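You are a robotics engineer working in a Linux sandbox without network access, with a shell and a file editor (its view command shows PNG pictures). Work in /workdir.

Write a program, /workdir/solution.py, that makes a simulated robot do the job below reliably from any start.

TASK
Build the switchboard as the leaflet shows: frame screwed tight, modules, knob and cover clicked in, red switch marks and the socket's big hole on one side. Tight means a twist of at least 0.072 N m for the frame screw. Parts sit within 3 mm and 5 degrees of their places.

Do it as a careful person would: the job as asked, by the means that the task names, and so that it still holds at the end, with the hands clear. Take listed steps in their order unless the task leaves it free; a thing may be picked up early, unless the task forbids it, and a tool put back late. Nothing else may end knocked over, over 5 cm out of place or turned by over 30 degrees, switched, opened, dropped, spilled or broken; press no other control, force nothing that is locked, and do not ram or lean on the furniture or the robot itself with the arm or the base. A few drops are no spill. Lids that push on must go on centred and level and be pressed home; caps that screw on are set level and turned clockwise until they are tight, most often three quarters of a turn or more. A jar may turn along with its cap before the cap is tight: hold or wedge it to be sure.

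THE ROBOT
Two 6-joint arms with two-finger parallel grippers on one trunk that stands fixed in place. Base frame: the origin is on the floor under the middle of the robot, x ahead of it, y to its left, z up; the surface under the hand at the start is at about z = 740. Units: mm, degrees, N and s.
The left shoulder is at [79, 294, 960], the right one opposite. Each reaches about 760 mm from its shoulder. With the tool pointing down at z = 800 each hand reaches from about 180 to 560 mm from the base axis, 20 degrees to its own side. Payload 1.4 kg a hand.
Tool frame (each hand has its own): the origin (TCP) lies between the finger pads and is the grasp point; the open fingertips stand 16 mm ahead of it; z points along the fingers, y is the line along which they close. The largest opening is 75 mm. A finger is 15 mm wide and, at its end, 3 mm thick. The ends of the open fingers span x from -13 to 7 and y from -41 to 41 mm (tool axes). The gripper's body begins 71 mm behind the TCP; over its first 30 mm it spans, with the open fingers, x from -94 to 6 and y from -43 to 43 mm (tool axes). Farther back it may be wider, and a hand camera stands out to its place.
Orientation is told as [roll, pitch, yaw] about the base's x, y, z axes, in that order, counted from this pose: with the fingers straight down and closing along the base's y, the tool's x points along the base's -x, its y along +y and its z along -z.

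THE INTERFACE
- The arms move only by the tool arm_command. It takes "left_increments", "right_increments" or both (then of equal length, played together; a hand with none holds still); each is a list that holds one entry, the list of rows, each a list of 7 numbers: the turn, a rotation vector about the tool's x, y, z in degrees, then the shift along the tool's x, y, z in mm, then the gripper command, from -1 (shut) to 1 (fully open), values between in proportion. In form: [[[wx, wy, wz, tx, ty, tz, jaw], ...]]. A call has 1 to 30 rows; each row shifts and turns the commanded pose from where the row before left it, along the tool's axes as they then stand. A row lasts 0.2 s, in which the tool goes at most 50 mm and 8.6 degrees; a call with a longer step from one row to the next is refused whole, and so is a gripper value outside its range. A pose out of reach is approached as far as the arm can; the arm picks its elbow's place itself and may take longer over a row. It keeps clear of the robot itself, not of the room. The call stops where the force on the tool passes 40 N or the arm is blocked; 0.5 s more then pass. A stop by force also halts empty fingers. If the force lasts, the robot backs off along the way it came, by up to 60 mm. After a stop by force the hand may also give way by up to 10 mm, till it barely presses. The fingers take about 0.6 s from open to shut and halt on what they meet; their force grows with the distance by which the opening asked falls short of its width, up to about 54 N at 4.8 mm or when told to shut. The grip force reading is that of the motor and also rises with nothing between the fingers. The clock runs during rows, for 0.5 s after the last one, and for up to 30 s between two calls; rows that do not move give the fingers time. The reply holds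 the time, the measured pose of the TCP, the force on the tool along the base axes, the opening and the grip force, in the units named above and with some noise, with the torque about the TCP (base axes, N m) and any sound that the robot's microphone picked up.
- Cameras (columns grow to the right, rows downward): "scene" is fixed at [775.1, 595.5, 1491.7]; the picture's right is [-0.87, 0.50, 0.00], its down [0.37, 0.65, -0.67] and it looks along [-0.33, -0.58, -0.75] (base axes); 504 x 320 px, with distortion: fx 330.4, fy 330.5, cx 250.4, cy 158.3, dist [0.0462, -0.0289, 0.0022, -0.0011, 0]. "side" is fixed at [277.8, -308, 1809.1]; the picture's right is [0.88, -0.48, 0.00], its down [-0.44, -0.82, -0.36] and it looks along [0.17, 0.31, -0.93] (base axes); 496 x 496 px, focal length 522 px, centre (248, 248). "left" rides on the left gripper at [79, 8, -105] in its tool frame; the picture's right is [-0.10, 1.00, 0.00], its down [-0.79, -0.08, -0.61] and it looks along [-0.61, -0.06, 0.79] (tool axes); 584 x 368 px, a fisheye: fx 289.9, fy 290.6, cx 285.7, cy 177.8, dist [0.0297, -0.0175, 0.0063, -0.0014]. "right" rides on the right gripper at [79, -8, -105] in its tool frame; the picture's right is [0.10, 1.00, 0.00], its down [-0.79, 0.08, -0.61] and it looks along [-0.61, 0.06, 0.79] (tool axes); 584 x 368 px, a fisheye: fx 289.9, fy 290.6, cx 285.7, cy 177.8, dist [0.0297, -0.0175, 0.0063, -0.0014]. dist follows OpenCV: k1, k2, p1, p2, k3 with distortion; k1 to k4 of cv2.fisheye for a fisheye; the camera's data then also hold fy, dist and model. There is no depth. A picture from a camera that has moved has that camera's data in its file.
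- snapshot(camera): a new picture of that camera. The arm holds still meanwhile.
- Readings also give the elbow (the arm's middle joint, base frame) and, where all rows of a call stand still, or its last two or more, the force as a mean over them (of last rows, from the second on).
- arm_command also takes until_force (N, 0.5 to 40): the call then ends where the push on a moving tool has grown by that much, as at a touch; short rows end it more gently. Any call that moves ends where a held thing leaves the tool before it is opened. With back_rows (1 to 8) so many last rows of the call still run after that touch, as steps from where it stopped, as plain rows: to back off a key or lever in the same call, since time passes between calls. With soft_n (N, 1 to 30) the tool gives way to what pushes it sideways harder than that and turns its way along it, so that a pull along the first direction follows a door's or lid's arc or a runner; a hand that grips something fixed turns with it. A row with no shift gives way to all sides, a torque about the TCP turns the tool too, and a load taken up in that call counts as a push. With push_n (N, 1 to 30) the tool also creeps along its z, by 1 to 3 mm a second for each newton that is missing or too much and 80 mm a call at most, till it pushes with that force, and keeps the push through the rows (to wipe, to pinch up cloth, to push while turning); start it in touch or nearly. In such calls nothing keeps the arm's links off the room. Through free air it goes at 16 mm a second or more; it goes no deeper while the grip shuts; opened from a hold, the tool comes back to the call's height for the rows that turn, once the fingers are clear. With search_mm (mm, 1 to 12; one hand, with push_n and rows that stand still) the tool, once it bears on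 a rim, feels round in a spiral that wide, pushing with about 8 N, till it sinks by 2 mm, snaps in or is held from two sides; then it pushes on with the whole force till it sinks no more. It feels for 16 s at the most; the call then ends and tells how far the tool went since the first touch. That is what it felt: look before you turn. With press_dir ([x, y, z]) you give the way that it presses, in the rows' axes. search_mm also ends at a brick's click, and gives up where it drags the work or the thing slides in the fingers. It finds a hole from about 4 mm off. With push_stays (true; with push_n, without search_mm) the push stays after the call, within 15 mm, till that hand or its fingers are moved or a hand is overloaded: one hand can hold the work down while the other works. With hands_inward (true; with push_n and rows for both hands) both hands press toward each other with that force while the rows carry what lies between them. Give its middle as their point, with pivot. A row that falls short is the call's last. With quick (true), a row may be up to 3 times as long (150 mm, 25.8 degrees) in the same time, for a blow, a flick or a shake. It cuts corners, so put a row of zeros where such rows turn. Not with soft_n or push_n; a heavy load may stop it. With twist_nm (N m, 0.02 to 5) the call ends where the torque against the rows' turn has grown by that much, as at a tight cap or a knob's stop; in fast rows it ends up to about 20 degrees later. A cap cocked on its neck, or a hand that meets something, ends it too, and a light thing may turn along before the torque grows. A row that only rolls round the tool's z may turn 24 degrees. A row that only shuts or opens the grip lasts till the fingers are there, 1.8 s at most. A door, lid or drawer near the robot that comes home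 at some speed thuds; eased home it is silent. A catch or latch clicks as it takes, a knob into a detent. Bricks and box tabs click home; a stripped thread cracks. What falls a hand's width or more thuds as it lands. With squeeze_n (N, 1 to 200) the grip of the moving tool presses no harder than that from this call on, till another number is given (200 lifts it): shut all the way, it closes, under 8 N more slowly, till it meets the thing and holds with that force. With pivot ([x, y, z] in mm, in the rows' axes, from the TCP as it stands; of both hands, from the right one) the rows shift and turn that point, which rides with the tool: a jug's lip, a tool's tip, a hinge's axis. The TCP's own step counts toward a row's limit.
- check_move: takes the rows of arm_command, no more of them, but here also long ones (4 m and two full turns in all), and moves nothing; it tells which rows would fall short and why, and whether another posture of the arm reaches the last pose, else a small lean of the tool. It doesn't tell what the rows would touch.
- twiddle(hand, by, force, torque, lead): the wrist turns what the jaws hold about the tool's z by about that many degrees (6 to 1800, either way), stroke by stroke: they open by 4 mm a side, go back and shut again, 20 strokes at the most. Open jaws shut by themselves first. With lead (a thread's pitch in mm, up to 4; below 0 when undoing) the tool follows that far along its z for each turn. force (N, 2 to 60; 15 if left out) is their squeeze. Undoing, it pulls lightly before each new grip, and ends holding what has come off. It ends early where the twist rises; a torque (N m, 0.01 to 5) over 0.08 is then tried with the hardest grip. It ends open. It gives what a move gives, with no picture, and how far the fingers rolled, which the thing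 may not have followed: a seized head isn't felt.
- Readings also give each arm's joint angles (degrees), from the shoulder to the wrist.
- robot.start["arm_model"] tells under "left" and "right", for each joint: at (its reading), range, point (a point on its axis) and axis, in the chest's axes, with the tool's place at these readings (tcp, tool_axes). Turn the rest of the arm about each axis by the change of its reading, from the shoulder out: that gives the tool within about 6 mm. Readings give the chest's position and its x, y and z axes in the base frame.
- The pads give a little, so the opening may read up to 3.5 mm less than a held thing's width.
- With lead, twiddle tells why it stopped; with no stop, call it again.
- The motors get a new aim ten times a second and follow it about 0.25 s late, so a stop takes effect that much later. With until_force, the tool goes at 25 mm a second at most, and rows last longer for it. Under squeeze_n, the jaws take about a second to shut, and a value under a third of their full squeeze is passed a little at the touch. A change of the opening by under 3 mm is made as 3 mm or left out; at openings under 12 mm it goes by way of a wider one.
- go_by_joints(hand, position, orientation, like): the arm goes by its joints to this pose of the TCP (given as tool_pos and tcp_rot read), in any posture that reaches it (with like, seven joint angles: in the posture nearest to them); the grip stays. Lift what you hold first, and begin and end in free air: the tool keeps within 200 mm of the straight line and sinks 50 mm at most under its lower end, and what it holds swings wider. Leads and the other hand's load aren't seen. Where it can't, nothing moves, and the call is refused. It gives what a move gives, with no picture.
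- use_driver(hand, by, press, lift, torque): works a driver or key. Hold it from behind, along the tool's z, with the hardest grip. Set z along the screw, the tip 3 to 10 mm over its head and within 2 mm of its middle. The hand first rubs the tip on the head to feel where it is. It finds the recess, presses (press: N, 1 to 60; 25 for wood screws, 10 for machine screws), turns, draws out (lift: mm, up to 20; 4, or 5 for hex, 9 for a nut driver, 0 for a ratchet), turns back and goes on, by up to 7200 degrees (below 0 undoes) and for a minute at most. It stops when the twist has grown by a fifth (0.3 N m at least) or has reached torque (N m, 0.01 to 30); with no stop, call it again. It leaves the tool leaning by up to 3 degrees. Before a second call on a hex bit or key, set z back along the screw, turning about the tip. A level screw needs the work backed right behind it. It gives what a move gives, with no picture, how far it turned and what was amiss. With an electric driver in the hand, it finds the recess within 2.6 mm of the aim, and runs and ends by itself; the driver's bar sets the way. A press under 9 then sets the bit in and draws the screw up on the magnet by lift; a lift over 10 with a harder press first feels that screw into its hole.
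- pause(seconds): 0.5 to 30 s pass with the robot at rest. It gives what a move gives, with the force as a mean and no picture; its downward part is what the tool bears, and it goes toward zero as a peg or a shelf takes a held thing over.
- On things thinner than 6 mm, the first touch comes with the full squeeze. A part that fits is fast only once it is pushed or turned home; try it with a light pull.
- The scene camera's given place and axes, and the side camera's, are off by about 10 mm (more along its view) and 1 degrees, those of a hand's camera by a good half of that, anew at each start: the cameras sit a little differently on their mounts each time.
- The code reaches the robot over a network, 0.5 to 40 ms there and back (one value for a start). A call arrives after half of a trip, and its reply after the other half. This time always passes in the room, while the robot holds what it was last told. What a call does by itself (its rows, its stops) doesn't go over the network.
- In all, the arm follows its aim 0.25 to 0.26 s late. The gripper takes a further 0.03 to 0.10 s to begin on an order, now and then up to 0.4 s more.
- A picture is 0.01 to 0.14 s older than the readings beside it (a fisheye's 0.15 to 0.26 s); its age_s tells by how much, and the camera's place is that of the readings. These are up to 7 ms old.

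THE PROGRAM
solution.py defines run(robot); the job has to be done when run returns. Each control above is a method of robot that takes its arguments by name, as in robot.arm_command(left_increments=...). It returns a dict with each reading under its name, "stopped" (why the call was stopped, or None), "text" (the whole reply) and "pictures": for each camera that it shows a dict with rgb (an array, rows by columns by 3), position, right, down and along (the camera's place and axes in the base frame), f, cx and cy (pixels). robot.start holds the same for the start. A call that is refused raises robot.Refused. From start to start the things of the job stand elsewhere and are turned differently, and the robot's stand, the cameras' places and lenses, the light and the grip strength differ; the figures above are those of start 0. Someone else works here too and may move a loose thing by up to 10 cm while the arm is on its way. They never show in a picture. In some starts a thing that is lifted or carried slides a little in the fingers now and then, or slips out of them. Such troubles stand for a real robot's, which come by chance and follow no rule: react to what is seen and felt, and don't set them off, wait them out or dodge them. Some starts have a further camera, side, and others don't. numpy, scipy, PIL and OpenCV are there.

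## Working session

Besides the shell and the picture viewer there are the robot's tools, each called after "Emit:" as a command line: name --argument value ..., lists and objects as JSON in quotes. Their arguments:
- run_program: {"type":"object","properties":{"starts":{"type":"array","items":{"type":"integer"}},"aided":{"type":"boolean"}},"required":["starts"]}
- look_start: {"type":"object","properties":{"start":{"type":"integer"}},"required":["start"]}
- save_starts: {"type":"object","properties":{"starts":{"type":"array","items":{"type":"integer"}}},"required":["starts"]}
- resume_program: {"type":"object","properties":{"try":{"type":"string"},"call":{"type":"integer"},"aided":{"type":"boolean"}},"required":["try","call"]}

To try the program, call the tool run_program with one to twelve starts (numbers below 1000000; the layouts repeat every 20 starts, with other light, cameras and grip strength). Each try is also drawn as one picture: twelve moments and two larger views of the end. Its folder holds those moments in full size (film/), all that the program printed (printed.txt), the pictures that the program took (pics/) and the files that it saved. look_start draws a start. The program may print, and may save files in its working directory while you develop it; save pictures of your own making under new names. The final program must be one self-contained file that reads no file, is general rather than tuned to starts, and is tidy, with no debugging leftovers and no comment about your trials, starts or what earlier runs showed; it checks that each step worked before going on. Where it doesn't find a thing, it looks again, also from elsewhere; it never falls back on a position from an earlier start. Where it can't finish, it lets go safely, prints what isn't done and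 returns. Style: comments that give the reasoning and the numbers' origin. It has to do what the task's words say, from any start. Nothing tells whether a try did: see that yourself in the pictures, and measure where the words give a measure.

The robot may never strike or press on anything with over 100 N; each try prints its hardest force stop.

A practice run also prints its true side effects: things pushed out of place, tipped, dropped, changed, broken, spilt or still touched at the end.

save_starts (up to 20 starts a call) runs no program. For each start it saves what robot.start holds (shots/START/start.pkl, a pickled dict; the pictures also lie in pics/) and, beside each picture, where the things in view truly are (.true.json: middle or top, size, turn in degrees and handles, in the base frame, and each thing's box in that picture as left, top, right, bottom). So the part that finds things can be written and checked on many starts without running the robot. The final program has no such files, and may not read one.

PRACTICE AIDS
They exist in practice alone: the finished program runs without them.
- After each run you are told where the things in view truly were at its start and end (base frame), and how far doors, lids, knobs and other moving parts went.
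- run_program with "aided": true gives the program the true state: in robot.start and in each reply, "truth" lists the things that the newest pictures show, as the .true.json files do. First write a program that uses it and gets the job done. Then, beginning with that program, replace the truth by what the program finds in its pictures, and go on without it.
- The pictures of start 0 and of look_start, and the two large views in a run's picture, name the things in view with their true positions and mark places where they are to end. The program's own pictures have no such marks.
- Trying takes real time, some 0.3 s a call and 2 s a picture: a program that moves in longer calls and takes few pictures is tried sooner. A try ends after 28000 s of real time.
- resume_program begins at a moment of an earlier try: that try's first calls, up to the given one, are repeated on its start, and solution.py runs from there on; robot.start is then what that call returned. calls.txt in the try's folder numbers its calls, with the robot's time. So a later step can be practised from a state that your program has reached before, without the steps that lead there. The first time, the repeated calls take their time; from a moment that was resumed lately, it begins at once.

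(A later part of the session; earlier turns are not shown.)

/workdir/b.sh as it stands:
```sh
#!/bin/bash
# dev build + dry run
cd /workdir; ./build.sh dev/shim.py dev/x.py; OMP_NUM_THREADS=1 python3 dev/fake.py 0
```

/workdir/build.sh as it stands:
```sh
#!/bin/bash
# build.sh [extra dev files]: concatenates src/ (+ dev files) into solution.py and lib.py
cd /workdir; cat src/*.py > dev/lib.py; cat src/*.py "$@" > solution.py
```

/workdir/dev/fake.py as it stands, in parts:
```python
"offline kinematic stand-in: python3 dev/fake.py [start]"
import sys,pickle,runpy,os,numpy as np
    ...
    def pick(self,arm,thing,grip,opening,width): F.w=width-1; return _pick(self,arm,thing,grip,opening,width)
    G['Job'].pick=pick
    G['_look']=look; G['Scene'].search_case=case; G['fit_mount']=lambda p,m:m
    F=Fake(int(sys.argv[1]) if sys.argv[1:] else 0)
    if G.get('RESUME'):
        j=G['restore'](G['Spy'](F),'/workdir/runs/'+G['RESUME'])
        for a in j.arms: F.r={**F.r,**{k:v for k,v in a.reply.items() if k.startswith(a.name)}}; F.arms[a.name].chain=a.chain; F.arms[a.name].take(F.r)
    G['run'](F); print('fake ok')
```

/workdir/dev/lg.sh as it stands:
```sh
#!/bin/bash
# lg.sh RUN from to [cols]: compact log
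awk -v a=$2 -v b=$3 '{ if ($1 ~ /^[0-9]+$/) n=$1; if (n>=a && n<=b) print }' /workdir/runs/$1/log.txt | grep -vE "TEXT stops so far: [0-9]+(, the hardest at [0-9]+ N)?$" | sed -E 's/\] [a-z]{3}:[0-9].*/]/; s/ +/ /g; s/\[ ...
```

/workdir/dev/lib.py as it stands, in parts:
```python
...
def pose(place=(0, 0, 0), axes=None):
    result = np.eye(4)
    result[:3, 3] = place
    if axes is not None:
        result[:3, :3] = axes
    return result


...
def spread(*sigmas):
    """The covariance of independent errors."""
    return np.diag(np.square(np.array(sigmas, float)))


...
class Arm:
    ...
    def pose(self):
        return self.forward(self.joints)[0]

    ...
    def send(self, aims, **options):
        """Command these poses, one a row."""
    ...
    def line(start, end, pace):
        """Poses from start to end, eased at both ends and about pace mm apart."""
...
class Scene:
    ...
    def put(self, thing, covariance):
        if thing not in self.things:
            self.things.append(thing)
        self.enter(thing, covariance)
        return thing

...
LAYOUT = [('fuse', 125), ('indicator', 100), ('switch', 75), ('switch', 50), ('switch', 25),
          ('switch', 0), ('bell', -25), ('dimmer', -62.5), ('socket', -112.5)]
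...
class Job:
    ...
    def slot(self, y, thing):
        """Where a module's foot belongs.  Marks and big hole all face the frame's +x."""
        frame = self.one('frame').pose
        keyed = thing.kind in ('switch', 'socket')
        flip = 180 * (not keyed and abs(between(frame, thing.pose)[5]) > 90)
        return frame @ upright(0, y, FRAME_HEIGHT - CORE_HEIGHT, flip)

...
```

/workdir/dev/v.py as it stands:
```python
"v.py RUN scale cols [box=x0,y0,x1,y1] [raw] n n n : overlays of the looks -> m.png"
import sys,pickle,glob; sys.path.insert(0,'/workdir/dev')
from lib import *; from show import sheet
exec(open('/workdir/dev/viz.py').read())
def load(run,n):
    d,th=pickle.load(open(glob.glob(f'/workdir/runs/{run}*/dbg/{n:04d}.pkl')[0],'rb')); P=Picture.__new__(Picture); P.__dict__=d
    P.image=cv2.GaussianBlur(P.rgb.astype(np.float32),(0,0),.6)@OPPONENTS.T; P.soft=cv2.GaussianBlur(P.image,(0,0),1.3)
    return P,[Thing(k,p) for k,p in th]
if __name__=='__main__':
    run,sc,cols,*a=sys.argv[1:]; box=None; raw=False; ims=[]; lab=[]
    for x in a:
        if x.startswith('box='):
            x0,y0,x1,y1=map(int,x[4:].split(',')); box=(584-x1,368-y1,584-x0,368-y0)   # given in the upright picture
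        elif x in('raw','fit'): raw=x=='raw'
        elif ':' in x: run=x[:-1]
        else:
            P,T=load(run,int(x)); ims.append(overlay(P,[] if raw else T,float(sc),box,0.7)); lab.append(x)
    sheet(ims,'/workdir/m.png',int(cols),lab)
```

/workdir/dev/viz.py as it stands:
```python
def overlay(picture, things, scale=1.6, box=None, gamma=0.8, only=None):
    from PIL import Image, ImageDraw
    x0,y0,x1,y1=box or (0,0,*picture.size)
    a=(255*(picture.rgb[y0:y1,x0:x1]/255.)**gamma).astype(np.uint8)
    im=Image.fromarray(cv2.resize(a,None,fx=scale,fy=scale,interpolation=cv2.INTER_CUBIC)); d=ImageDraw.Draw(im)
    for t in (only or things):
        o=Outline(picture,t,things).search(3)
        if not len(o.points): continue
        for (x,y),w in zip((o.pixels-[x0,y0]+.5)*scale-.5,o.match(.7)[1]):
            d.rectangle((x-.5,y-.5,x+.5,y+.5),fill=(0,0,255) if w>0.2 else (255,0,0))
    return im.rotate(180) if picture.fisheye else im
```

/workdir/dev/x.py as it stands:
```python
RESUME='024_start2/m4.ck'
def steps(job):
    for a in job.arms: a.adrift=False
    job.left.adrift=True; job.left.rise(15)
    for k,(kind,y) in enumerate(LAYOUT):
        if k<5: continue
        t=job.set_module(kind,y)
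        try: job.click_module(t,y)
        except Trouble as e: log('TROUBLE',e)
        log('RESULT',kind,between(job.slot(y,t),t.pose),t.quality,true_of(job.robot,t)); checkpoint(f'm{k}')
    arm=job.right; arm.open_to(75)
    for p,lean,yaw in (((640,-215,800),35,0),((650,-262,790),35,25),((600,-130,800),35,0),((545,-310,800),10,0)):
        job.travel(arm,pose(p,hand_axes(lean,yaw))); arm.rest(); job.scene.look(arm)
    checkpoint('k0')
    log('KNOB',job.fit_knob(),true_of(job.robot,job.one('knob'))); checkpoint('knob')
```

```bash
cd /workdir && grep -v "^ " /tmp/log.txt | grep -E "RESULT|CHECK|TROUBLE" ; tail -40 /tmp/log.txt | head -12 | cut -c1-150; python3 - <<'EOF'
import sys; sys.argv=['x']
G={'__name__':'sol'}
import os; os.chdir('/tmp')
exec(open('/workdir/solution.py').read(),G)
class R: start={}; Refused=Exception
j=G['restore'](G['Spy'](R()),'/workdir/runs/024_start2/m4.ck')
for t in j.scene.things: print(t.kind,G['show'](t.pose), t in j.built)
EOF
```

```text
TROUBLE the left arm does not reach [499.0, -105.0, 837.0]
RESULT switch [ 0.  0.  8.  0.  0. -0.] 0.9 
CHECKPOINT m5 857
849 l 9 tip [456.  -67.1 729. ] lag [-0.  -0.   5.9] F [-1.   1.3 -0.1] Tz 0.02 w 23.0 g 39.1  
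850 l 11 tip [454.2 -64.3 663.5] lag [-0.  0.  6.] F [-1.   1.3 -0.1] Tz 0.02 w 23.0 g 39.1  
851 l 12 tip [457.3 -65.9 585.6] lag [0. 0. 6.] F [-1.   1.3 -0.1] Tz 0.02 w 23.0 g 39.1  
852 l 7 tip [ 503.4 -101.6  668.3] lag [ 0. -0.  6.] F [-1.   1.3 -0.1] Tz 0.02 w 23.0 g 39.1  
853 l 1 tip [ 503.4 -101.6  668.3] lag [-0. -0.  6.] F [-1.   1.3 -0.1] Tz 0.02 w 23.0 g 39.1  
854 l 3 tip [ 503.4 -101.6  668.3] lag [-0. -0.  6.] F [-1.   1.3 -0.1] Tz 0.02 w 34.0 g 39.1  
855 l 3 tip [ 503.4 -101.5  687.3] lag [0. 0. 6.] F [-1.   1.3 -0.1] Tz 0.02 w 34.0 g 39.1  
856 l 1 tip [ 503.4 -101.5  687.3] lag [-0. -0.  6.] F [-1.   1.3 -0.1] Tz 0.02 w 34.0 g 39.1  
857 LOOK left [0. 0. 0. 0. 0. 0.] cas:0.9 rai:0.9 swi:0.9 swi:0.9 kno:0.9 blo:0.9 swi:0.9 ind:0.9 bel:0.9 dim:0.9 fus:0.9 soc:0.9 swi:0.9 fra:0.9 cov:
TROUBLE the left arm does not reach [499.0, -105.0, 837.0]
RESULT switch [ 0.  0.  8.  0.  0. -0.] 0.9 
CHECKPOINT m5 857
case [471.5 -77.4 748.1][-0.  -0.  -2.4] False
rails [472.1 -78.3 748. ][-0.1  0.  -2.4] False
switch [472.8 -52.6 780.8][ 0.1 -0.2 -2.6] True
switch [474.5  -2.7 779.4][ 0.1  0.3 -2.1] True
knob [ 536.9 -316.3  747.8][-0.6 -0.2  0.1] False
block [ 616.2 -334.8  747.7][-0.1 -0.2 -2.4] False
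switch [473.8 -27.7 783.7][ 0.3 -0.4 -2.1] True
indicator [475.6  22.2 786. ][-0.   0.5 -2.4] True
bell [473.6 202.6 748.3][ 0.6 -0.1 -2.5] False
dimmer [ 452.3 -312.7  748. ][-0.1 -0.  -2.3] False
fuse [477.1  46.9 772.2][ 0.   0.3 -2.2] True
socket [ 448.7 -397.7  748.2][-0.2 -0.  -2.5] False
switch [566.7 259.1 747.8][ 0.6 -0.2 -2.4] False
frame [471.7 -77.6 782.1][-0.   0.1 -2.4] True
cover [681.7 -87.1 757.5][-0.  -0.1 -2.5] False
screw [477.2  70.7 773.6][-0.   1.1 -0. ] True
screw [ 466.  -225.5  773.4][-1.  -1.4 -0. ] True
```

```bash
cd /workdir && python3 - <<'EOF'
p='dev/fake.py'; s=open(p).read()
s=s.replace("    G['Job'].pick=pick\n","    G['Job'].pick=pick\n    _bd=G['Job'].bear_down\n    def bd(self,arm,point,most,*a,**k):\n        a0=arm.aim; _bd(self,arm,point,6,*a,**k); arm.send(arm.line(arm.aim,a0,16)); return True\n    G['Job'].bear_down=bd\n")
open(p,'w').write(s)
p='dev/x.py'; s=open(p).read()
s=s.replace("    job.left.adrift=True;","""    mods=sorted([t for t in job.built if t.kind in ('switch','fuse','indicator')],key=lambda t:-t.pose[1,3])
    for t,(k,y) in zip(mods,LAYOUT): t.pose=job.slot(y,t); job.scene.put(t,spread(.5,.5,.5,.5,.5,.5))
    job.left.adrift=True;""")
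open(p,'w').write(s)
EOF
./b.sh | tail -5;  grep -E "RESULT|CHECK|TROUBLE|KNOB" /tmp/log.txt
```

```text
ck m5 870; ck m6 927; ck m7 982; ck m8 1037; ck k0 1056; ck knob 1099; real 4 s
fake ok
RESULT switch [-0.  -0.   1.5  0.   0.   0. ] 0.9 
CHECKPOINT m5 870
RESULT bell [-0.  -0.   1.5  0.   0.   0. ] 0.9 
CHECKPOINT m6 927
RESULT dimmer [-0.  -0.   1.5  0.   0.   0. ] 0.9 
CHECKPOINT m7 982
RESULT socket [-0.  -0.   1.5  0.   0.   0. ] 0.9 
CHECKPOINT m8 1037
CHECKPOINT k0 1056
KNOB True 
CHECKPOINT knob 1099
```

Emit:
resume_program --try "024_start2" --call 812 --aided true

```text
start 2: the program ran to its end; ended at 1539 s after 404 calls; force stops 0; side effects: none; picture: runs/025_start2/film.png
truly, at the start (base frame, mm): module frame middle [575.0, -75.0, 763.0], turned -90.0 degrees; fuse module middle [460.0, 145.0, 765.0], turned -90.0 degrees; indicator module middle [460.0, 265.0, 765.0], turned -90.0 degrees; switch module middle [550.0, 145.0, 765.0], turned -90.0 degrees; switch module middle [550.0, 205.0, 765.0], turned -90.0 degrees; switch module middle [550.0, 265.0, 765.0], turned -90.0 degrees; switch module middle [640.0, 205.0, 765.0], turned -90.0 degrees; bell module middle [460.0, 205.0, 765.0], turned -90.0 degrees; dimmer module middle [460.0, -310.0, 768.0], turned -90.0 degrees; socket module middle [460.0, -395.0, 763.0], turned -90.0 degrees; dimmer knob middle [545.0, -310.0, 756.0], turned -90.0 degrees; cover plate middle [680.0, -75.0, 763.0], turned -90.0 degrees; yellow t-shirt middle [549.0, 492.0, 772.0], its own corners (two of the hem, then the upper outer ends) [[545.0, 571.0, 741.0], [553.0, 499.0, 741.0], [451.0, 443.0, 741.0], [626.0, 547.0, 741.0]], the middle of its top edge [526.0, 408.0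, 745.0], 20% lying open
truly, at the end (base frame, mm): module frame middle [471.0, -75.0, 787.0], turned -90.0 degrees; frame screw middle [470.0, -223.0, 785.0], turned -96.0 degrees; frame screw middle [470.0, 73.0, 785.0], turned -81.0 degrees; fuse module middle [470.0, 50.0, 789.0], turned -90.0 degrees; indicator module middle [470.0, 25.0, 789.0], turned -90.0 degrees; switch module middle [471.0, 0.0, 789.0], turned -90.0 degrees; switch module middle [471.0, -25.0, 789.0], turned -90.0 degrees; switch module middle [471.0, -75.0, 789.0], turned -90.0 degrees; switch module middle [471.0, -50.0, 789.0], turned -90.0 degrees; bell module middle [471.0, -100.0, 789.0], turned -90.0 degrees; dimmer module middle [470.0, -138.0, 793.0], turned -90.0 degrees; socket module middle [470.0, -188.0, 788.0], turned -90.0 degrees; dimmer knob middle [470.0, -138.0, 811.0], turned -90.0 degrees; cover plate middle [680.0, -75.0, 763.0], turned -90.0 degrees; switchboard case middle [470.0, -75.0, 768.0], turned -90.0 degrees; switchboard board middle [570.0, -75.0, 749.0], turned -90.0 degrees
ck m5 875; ck m6 939; ck m7 1085; ck m8 1145; ck k0 1164; ck knob 1216; real 811 s
```

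```bash
cd /workdir && grep -E "RESULT|CHECK|TROUBLE|KNOB|heard|stopped" runs/025_start2/log.txt | cut -c1-200; dev/lg.sh 025_start2 965 1085 150 | grep -vE "^[0-9]+ . [12] " | head -90
```

```text
871    TEXT heard: snap
RESULT switch [ 0.2  0.   1.1  0.2  0.4 -0.2] 0.986013986013986 true [471.0, -75.0, 789.0] yaw -90.0 tilt 0 z [772.0, 806.0]
CHECKPOINT m5 875
935    TEXT heard: snap
RESULT bell [ 0.1 -0.1  1.1  0.2  0.5 -0.1] 0.9662162162162162 true [471.0, -100.0, 789.0] yaw -90.0 tilt 0 z [772.0, 806.0]
CHECKPOINT m6 939
994    TEXT heard: snap
1061    TEXT stopped in row 1 (right hand): the arm was blocked (hand on something outside); the commanded pose is now the measured one
1082    TEXT stopped in row 4 (right hand): the arm was blocked (hand on something outside); the commanded pose is now the measured one
TROUBLE the dimmer does not click in
RESULT dimmer [-0.3  0.2  4.2  0.2 -1.  -0.2] 0.8764044943820225 true [472.0, -137.0, 793.0] yaw -90.0 tilt 0 z [772.0, 813.0]
CHECKPOINT m7 1085
1141    TEXT heard: snap
RESULT socket [ 0.2 -0.2  0.9  0.   0.2  0.1] 1.0 true [472.0, -187.0, 788.0] yaw -90.0 tilt 0 z [772.0, 803.0]
CHECKPOINT m8 1145
CHECKPOINT k0 1164
1210    TEXT heard: snap
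KNOB True true [470.0, -138.0, 811.0] yaw -90.0 tilt 0 z [803.0, 819.0]
CHECKPOINT knob 1216
973 r 5 [468.7 -137.6 801.1] lag [-3.9 -3.8 -14.] F [-1.5 -1.3 3.8] w 48.1 
974 r 5 [469. -137.9 800.1] lag [-7.1 -5.3 -31.6] F [0.7 0.7 12.4] w 48.1 
975 r 4 [468.7 -137.4 799.6] lag [-10.2 -8.1 -43.6] F [0.9 -0.8 14.8] w 48.1 
976 r 4 [468.5 -137.8 799.2] lag [-12.6 -9.6 -51.9] F [0.2 -0.6 17.5] w 48.1 
977 r 4 [469.5 -136.6 802.] lag [3.3 -0.9 0.4] F [-4.3 -1.9 -1.3] w 48.1 
979 r 3 [470.7 -139.4 802.2] lag [2.2 1.7 0.1] F [-0.5 0.1 0.] w 59.1 
980 r 4 [469.1 -139.7 823.3] lag [1.5 0.2 3.9] F [1.2 0.3 -1.3] w 59.1 
982 LOOK right [-0.3 -0.6 0.2 0. 0. 0.1]
 moved dimmer [-0.5 0.2 -4.1 0.1 0.2 -0.1] [469.8 -137.7 775.5][0.1 0.3 -0.1] true [471.0, -137.0, 794.0] yaw -90.0 tilt 0 z [773.0, 814.0]
986 LOOK right [-0.1 -0.1 -0.1 0. 0. 0.]
991 r 5 [468.5 -137.9 802.3] lag [-6. -4. -20.4] F [1.4 0.6 8.] w 13.8 
992 r 4 [468.4 -137.7 802.1] lag [-9.8 -6.4 -31.9] F [4.8 1.1 11.] w 13.8 
993 r 4 [468.3 -138.4 801.4] lag [-13.9 -8.1 -42.7] F [-0.2 0. 14.7] w 13.8 
994 TEXT heard: snap
994 r 4 [468. -138.7 799.8] lag [-16.8 -9.1 -49.9] F [-2.3 -0.7 17.3] w 13.8 
995 r 4 [466.5 -138. 803.1] lag [1.8 -0.5 1.3] F [-4.6 -2.3 -0.4] w 13.8 
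996 r 3 [464.9 -138.3 823.3] lag [1.6 0.3 4.7] F [0.2 0.3 -1.1] w 13.8 
998 LOOK right [-0.1 -0.4 0.1 -0. 0. 0.]
 moved dimmer [-0.4 0.1 2.7 0.5 -1. -0.1] [469.9 -137.6 775.8][0.5 -0.8 -0.] true [471.0, -137.0, 793.0] yaw -90.0 tilt 0 z [772.0, 813.0]
1000 r 3 [473.5 -138.2 817.7] lag [1.1 -0.2 -1.8] F [-1.9 -0.5 1.5] w 13.8 miss [0.7 -0.4 -0.2]
1002 LOOK right [0.2 0.3 -0.1 0. -0. -0.]
1007 r 5 [472.9 -138.5 801.3] lag [-3.6 -4.2 -17.4] F [-3.2 -1.2 6.4] w 13.8 
1008 r 4 [472.6 -138.3 800.8] lag [-7.3 -6.2 -31.2] F [-1.9 -1.1 10.5] w 13.8 
1009 r 4 [472.2 -137.1 800.] lag [-10.8 -9.4 -42.4] F [-0.8 -0.6 15.7] w 13.8 
1010 r 4 [472.8 -139.2 799.8] lag [-14.4 -9.7 -51.3] F [-1.6 -0.1 17.8] w 13.8 
1011 r 4 [472.6 -139. 799.5] lag [-16.9 -10.9 -59.9] F [-0.6 0.8 21.7] w 13.8 
1012 r 4 [472.7 -139.6 799.1] lag [-19.9 -11.3 -68.3] F [1.8 1. 23.5] w 13.8 
1013 r 4 [472.2 -138.4 798.9] lag [-23.2 -13.5 -77.] F [-2.1 -1.6 26.1] w 13.8 
1014 r 3 [471.8 -139. 798.2] lag [-23.7 -13.5 -82.] F [-3.4 -0.9 27.5] w 13.8 
1015 r 3 [469.8 -138.5 794.] lag [-23.2 -14.6 -84.2] F [-3.7 -2. 29.1] w 13.8 
1016 r 4 [469.3 -139.1 792.9] lag [-20.6 -14.2 -93.5] F [0.5 -1.1 32.4] w 13.8 
1017 r 7 [477. -134.6 805.] lag [3.4 -1.4 -2.5] F [-4. -1.7 -0.5] w 13.8 
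1018 r 4 [474.2 -134.2 826.1] lag [2.7 -0.4 3.8] F [-8.3 -3.5 -2.3] w 13.8 
1020 LOOK right [-0.2 -0.4 0.2 0. 0. 0.]
 moved dimmer [0.1 0.4 2.6 0.2 -1. -0.2] [470.1 -137.5 775.7][0.2 -0.8 -0.2] true [471.0, -137.0, 793.0] yaw -90.0 tilt 0 z [772.0, 813.0]
1024 LOOK right [0.1 0.1 -0.1 -0. -0. 0.]
1029 r 5 [473. -137.4 801.] lag [-4.2 -4.2 -17.4] F [5.4 1.7 6.3] w 13.8 
1030 r 4 [472.9 -137.3 800.5] lag [-8.3 -5.6 -30.] F [1.6 0.5 10.4] w 13.8 
1031 r 4 [472.8 -137.2 800.1] lag [-12.5 -7.2 -41.7] F [1.9 0.1 15.4] w 13.8 
1032 r 4 [472.6 -137. 799.9] lag [-15.7 -8.4 -50.2] F [1.6 0.1 17.2] w 13.8 
1033 r 4 [472.3 -136.8 799.5] lag [-18.9 -10. -58.6] F [-2.4 -1.1 18.8] w 13.8 
1034 r 4 [472.2 -136.8 799.3] lag [-21. -11. -67.4] F [-2.7 -0.8 22.7] w 13.8 
1035 r 4 [472. -137.3 798.8] lag [-23.8 -11.8 -75.6] F [-0.5 -0.4 25.4] w 13.8 
1036 r 3 [471.6 -136.8 798.4] lag [-25.4 -13. -81.1] F [-2.9 -1.8 27.9] w 13.8 
1037 r 3 [469.8 -137.3 795.] lag [-25.2 -13.2 -83.8] F [-3.1 -1.9 29.2] w 13.8 
1038 r 4 [469.2 -138.1 792.8] lag [-23.2 -12.4 -91.1] F [-4.7 -2.2 31.2] w 13.8 
1039 r 7 [476.5 -134.4 805.3] lag [2.1 1.7 -0.7] F [3.1 1.5 0.1] w 13.8 
1040 r 4 [473.5 -134.7 825.8] lag [2.9 0.2 4.4] F [-8.1 -3.4 -1.3] w 13.8 
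1042 LOOK right [-0.1 -0.2 0.1 0. 0. 0.]
 moved dimmer [-0.2 0.1 2.7 0.1 -0.9 -0.2] [470. -137.6 775.8][0.1 -0.7 -0.2] true [471.0, -137.0, 793.0] yaw -90.0 tilt 0 z [772.0, 813.0]
1046 LOOK right [0.2 0.6 -0.1 0. -0. -0.]
1051 r 5 [471.3 -137.7 801.2] lag [-3.4 -3.6 -17.7] F [0.4 0. 5.6] w 13.8 
1052 r 4 [471.2 -138.2 800.7] lag [-6.8 -5.3 -31.5] F [1.9 0.3 11.] w 13.8 
1053 r 4 [471. -138.2 800.1] lag [-10.3 -7.2 -43.1] F [-3.4 -1.3 13.7] w 13.8 
1054 r 4 [471.2 -138.7 799.8] lag [-12.7 -7.9 -51.7] F [-1.9 -1.4 17.3] w 13.8 
1055 r 4 [471.1 -139. 799.6] lag [-15.4 -8.7 -60.4] F [0.4 -0.4 20.1] w 13.8 
1056 r 4 [470.8 -138.5 799.3] lag [-18. -10.3 -68.9] F [0.4 0.1 24.6] w 13.8 
1057 r 4 [470.6 -137.9 798.8] lag [-20.7 -12.3 -77.2] F [-1.7 -1.6 27.8] w 13.8 
1058 r 3 [469.7 -138.3 798.1] lag [-20.9 -12.9 -82.5] F [-1.5 -1.9 28.7] w 13.8 
1059 r 3 [469.2 -138.4 794.4] lag [-19.5 -13.1 -85.7] F [-3.7 -2.9 29.] w 13.7 
1060 r 4 [468.5 -139.4 793.4] lag [-18.1 -12.4 -94.4] F [-6.4 -2.3 32.5] w 13.7 
1061 TEXT stopped in row 1 (right hand): the arm was blocked (hand on something outside); the commanded pose is now the measured one
1061 r 7 [468.2 -138.3 801.9] lag [11.6 2.7 0.3] F [2.5 1.2 0.7] w 13.8 
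1062 r 5 [467.3 -139.1 821.9] lag [0.7 0.7 13.] F [-9. -3.5 -1.5] w 13.8 
1064 LOOK right [0.1 -0. 0. -0. 0. -0.]
 moved dimmer [0. 0.1 2.8 0.3 -1. -0.1] [470.1 -137.6 775.9][0.3 -0.8 -0.2] true [472.0, -137.0, 793.0] yaw -90.0 tilt 0 z [772.0, 813.0]
1068 LOOK right [-0.1 -0.3 -0. 0. 0. 0.]
1073 r 5 [471.8 -138.3 801.1] lag [-5.5 -2.3 -16.5] F [-0.5 -0.4 6.] w 13.8 
1074 r 4 [471.5 -138.4 800.6] lag [-9.4 -3.7 -30.9] F [-1.7 -0.7 11.1] w 13.8 
1075 r 4 [471.3 -138.3 800.2] lag [-13.4 -5.3 -42.5] F [-1.2 -0.5 16.9] w 13.8 
1076 r 4 [471.6 -138.1 799.7] lag [-16.4 -6.5 -50.8] F [-1.7 -1.3 18.] w 13.8 
1077 r 4 [471.4 -138.2 799.4] lag [-19.2 -7.4 -59.6] F [-1.6 -1.5 21.3] w 13.8 
1078 r 4 [471.4 -138.2 799.2] lag [-22.4 -8.7 -68.2] F [-3.2 -1.9 23.6] w 13.8 
1079 r 4 [469.7 -138.8 797.8] lag [-23. -8.9 -75.6] F [0.5 -0.5 26.8] w 13.8 
1080 r 3 [470.3 -138.5 796.8] lag [-23.6 -9.2 -81.5] F [-4.2 -2.5 28.6] w 13.7 
1081 r 3 [469.3 -138.7 794.] lag [-23.2 -9.2 -85.9] F [-3.5 -3.6 30.9] w 13.7 
1082 TEXT stopped in row 4 (right hand): the arm was blocked (hand on something outside); the commanded pose is now the measured one
1082 r 4 [467.7 -138.9 802.1] lag [-21.7 -8.9 -102.6] F [2.5 1.2 2.] w 13.8 
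1083 r 5 [467.6 -139.4 820.7] lag [0. 0.4 14.3] F [7.2 1.7 -1.6] w 13.8 
1085 LOOK right [-0.1 -0.3 0.2 -0. 0. 0.]
 moved dimmer [-0.2 0.2 2.7 0.2 -1. -0.2] [470.1 -137.6 775.9][0.2 -0.8 -0.2] true [472.0, -137.0, 793.0] yaw -90.0 tilt 0 z [772.0, 813.0]
TROUBLE the dimmer does not click in
RESULT dimmer [-0.3 0.2 4.2 0.2 -1. -0.2] 0.8764044943820225 true [472.0, -137.0, 793.0] yaw -90.0 tilt 0 z [772.0, 813.0]
CHECKPOINT m7 1085
```

View /workdir/runs/025_start2/film.png

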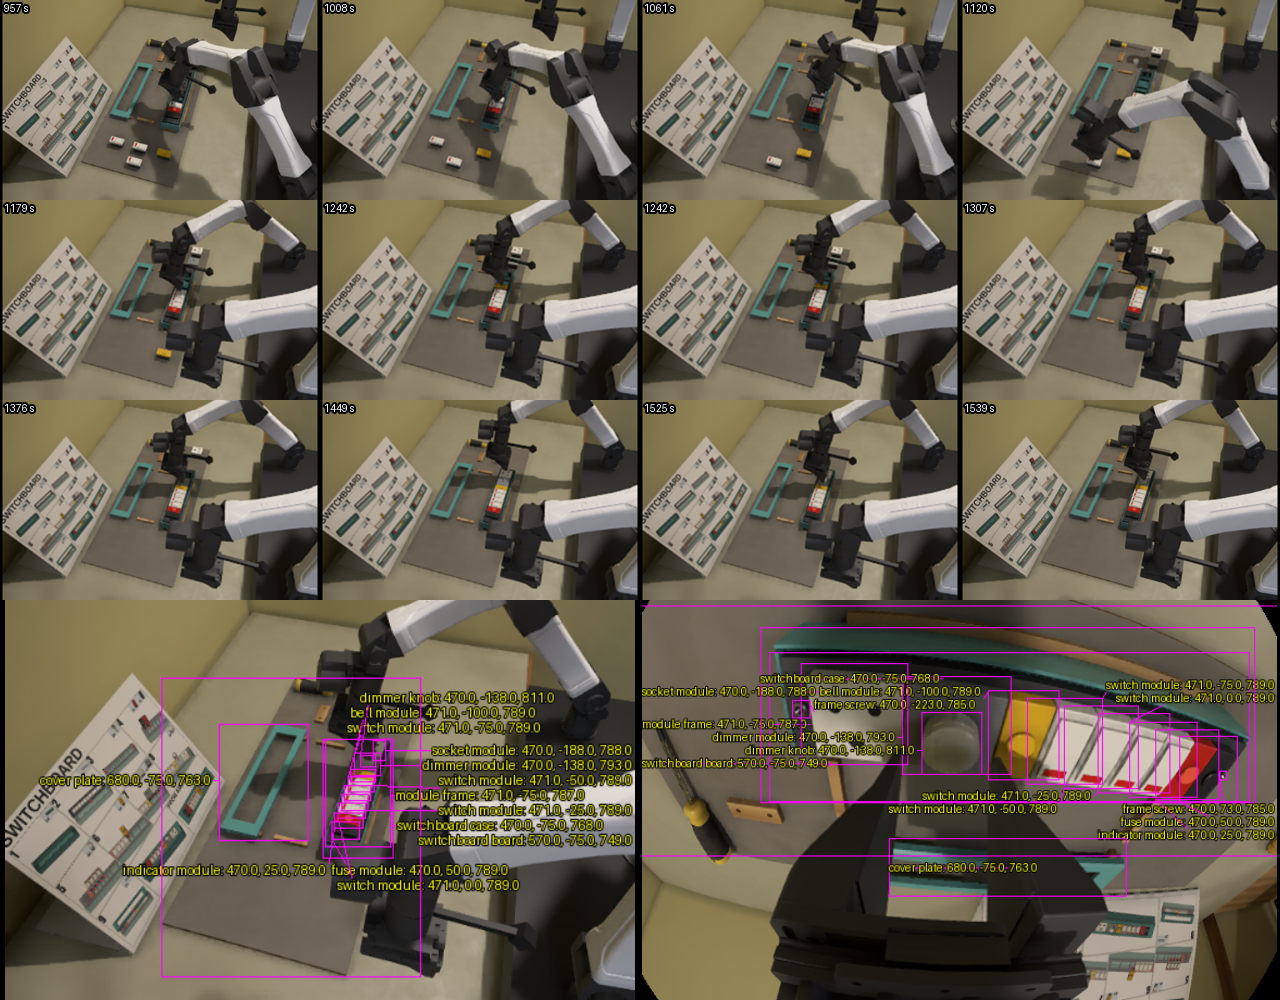

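```bash
cd /workdir && grep -n "LOOK" runs/025_start2/log.txt | tail -12 | cut -c1-60; python3 dev/v.py 025_start2 4 2 box=170,110,410,290 raw 998 fit 998 raw 1145 fit 1145
```

```text
357:1132 LOOK right [ 0.  -0.3 -0.2 -0.   0.1 -0. ] cas:0.6 
371:1145 LOOK right [ 0.1  0.2  0.1  0.  -0.   0. ] cas:0.6 
377:1149 LOOK right [ 0.4  0.8 -0.7 -0.1 -0.  -0.1] blo:1.0 
382:1154 LOOK right [ 0.1  0.4 -0.4 -0.   0.1 -0.1] blo:1.0 
387:1159 LOOK right [-0.2 -0.5 -0.2  0.1 -0.   0.1] blo:1.0 
392:1164 LOOK right [ 1.  -0.1  0.1  0.  -0.1 -0. ] cas:1.0 
399:1170 LOOK right [ 0.1  0.8 -0.  -0.  -0.  -0. ] cas:1.0 
402:1173 LOOK right [ 0.2  0.4  0.1  0.  -0.  -0. ] cas:1.0 
411:1182 LOOK right [ 0.1 -0.6  0.2  0.  -0.   0. ] cas:1.0 
417:1187 LOOK right [ 0.1  0.6 -0.3 -0.1  0.  -0.1] cas:0.8 
421:1190 LOOK right [ 0.1  0.2 -0.  -0.   0.  -0. ] cas:0.8 
448:1216 LOOK right [-0.1 -0.   0.1  0.   0.  -0. ] cas:0.7 
```

View /workdir/m.png

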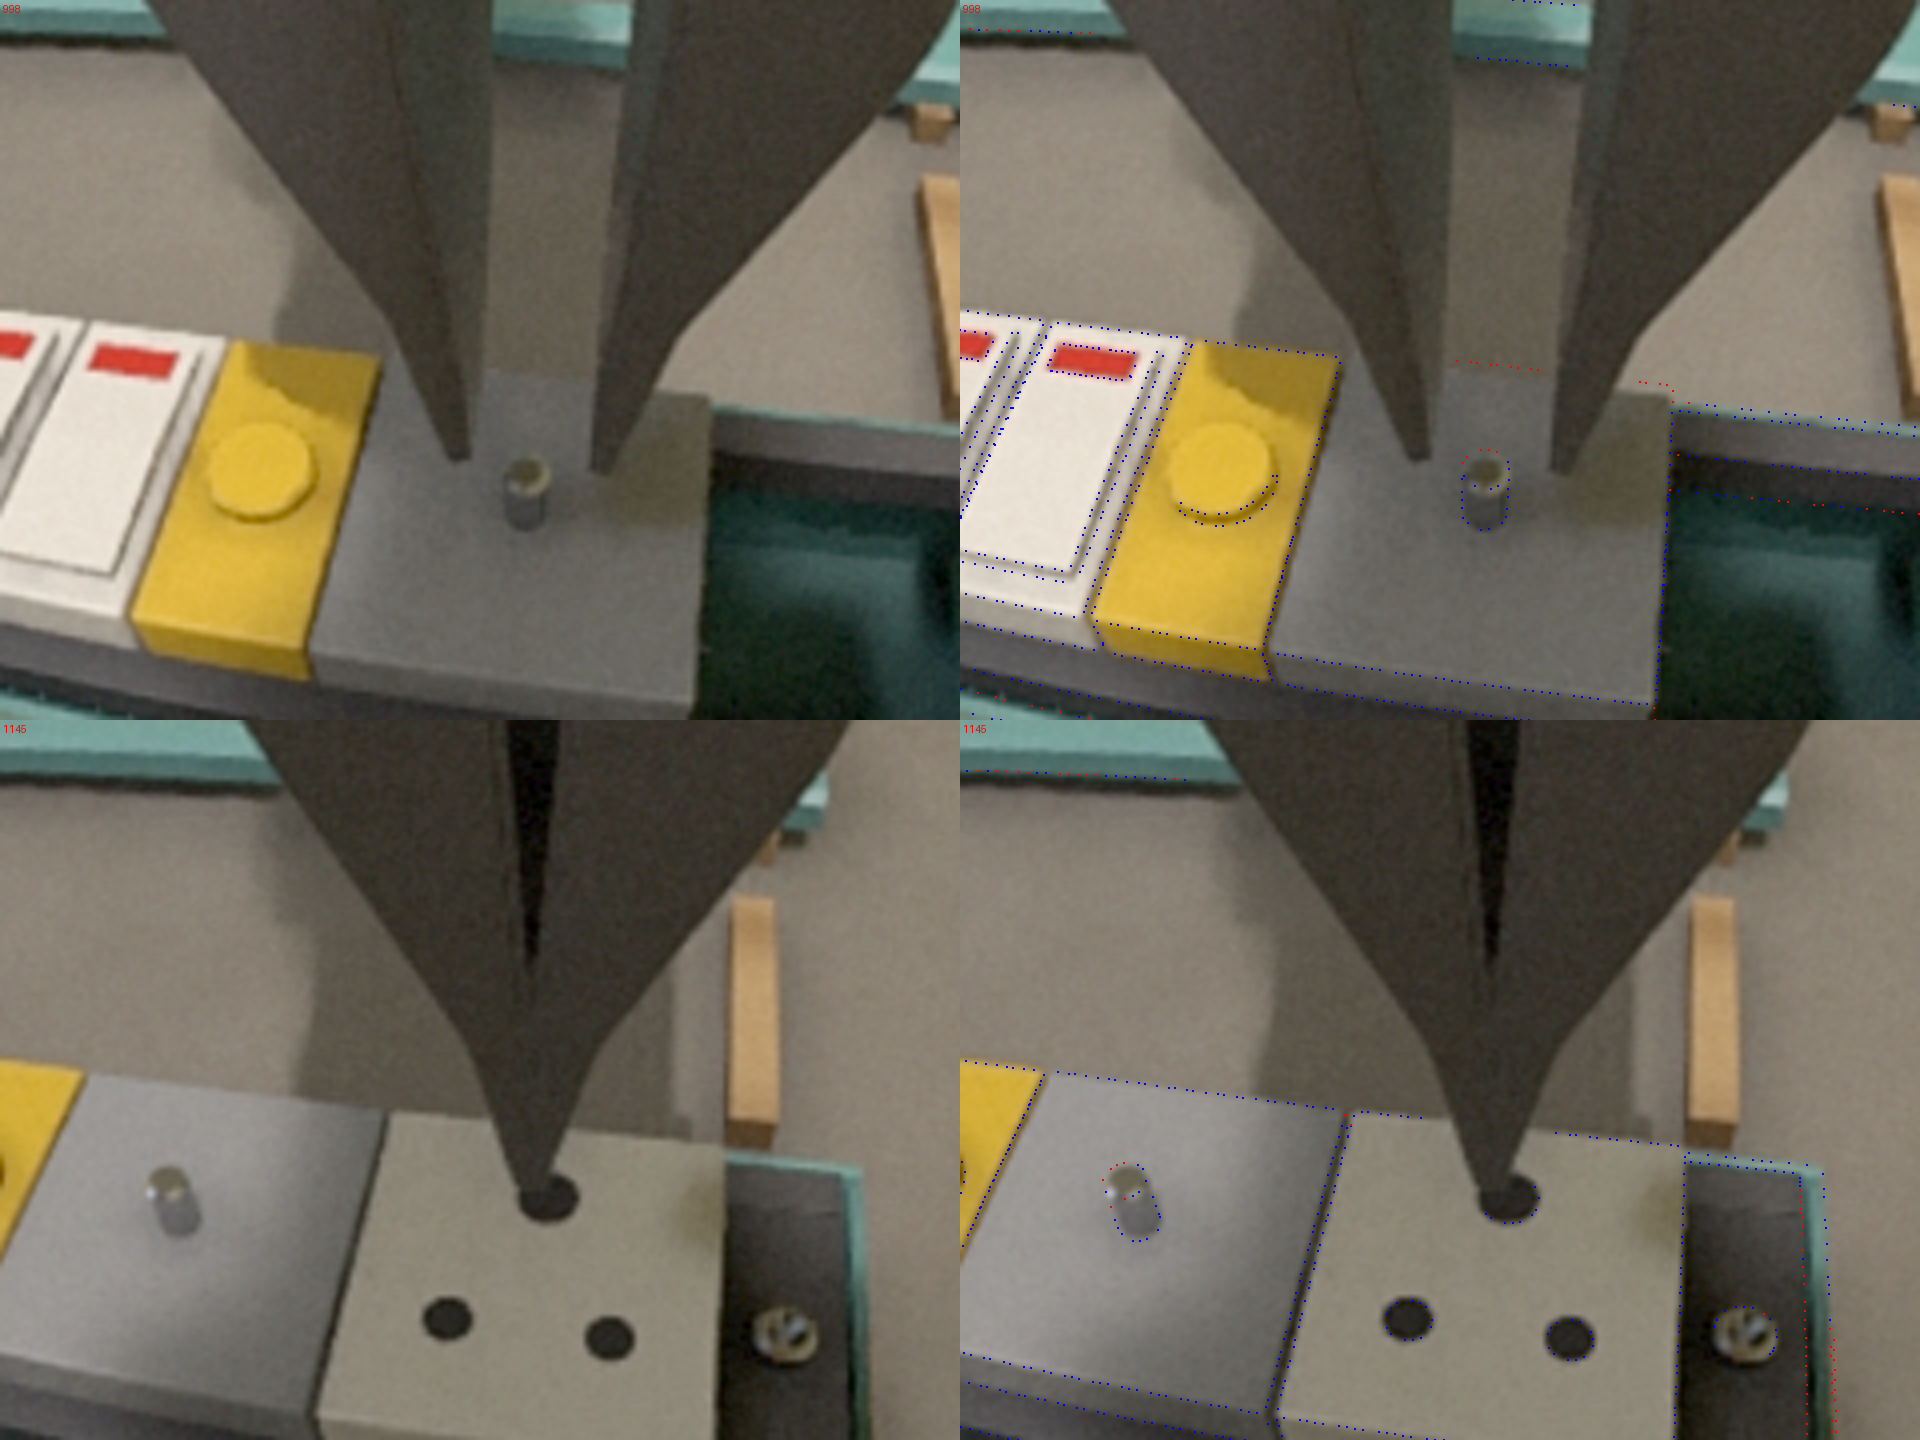

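```bash
cd /workdir && grep -n -i "snap\b\|heard" runs/024_start2/calls.txt | head; sed -n 795,812p runs/024_start2/calls.txt | cut -c1-150;  python3 dev/v.py 025_start2 1.7 2 raw 1149 1154 1159 1216
```

```text
795 1100.8 s arm_command
796 1102.8 s arm_command
797 1102.8 s snapshot
798 1104.5 s arm_command
799 1104.5 s snapshot
800 1106.1 s arm_command
801 1106.1 s snapshot
802 1107.6 s arm_command
803 1107.7 s snapshot
804 1109.2 s arm_command
805 1109.2 s snapshot
806 1110.7 s arm_command
807 1110.8 s snapshot
808 1112.4 s arm_command
809 1112.5 s snapshot
810 1113.8 s arm_command
811 1114.5 s arm_command
812 1114.5 s snapshot
```

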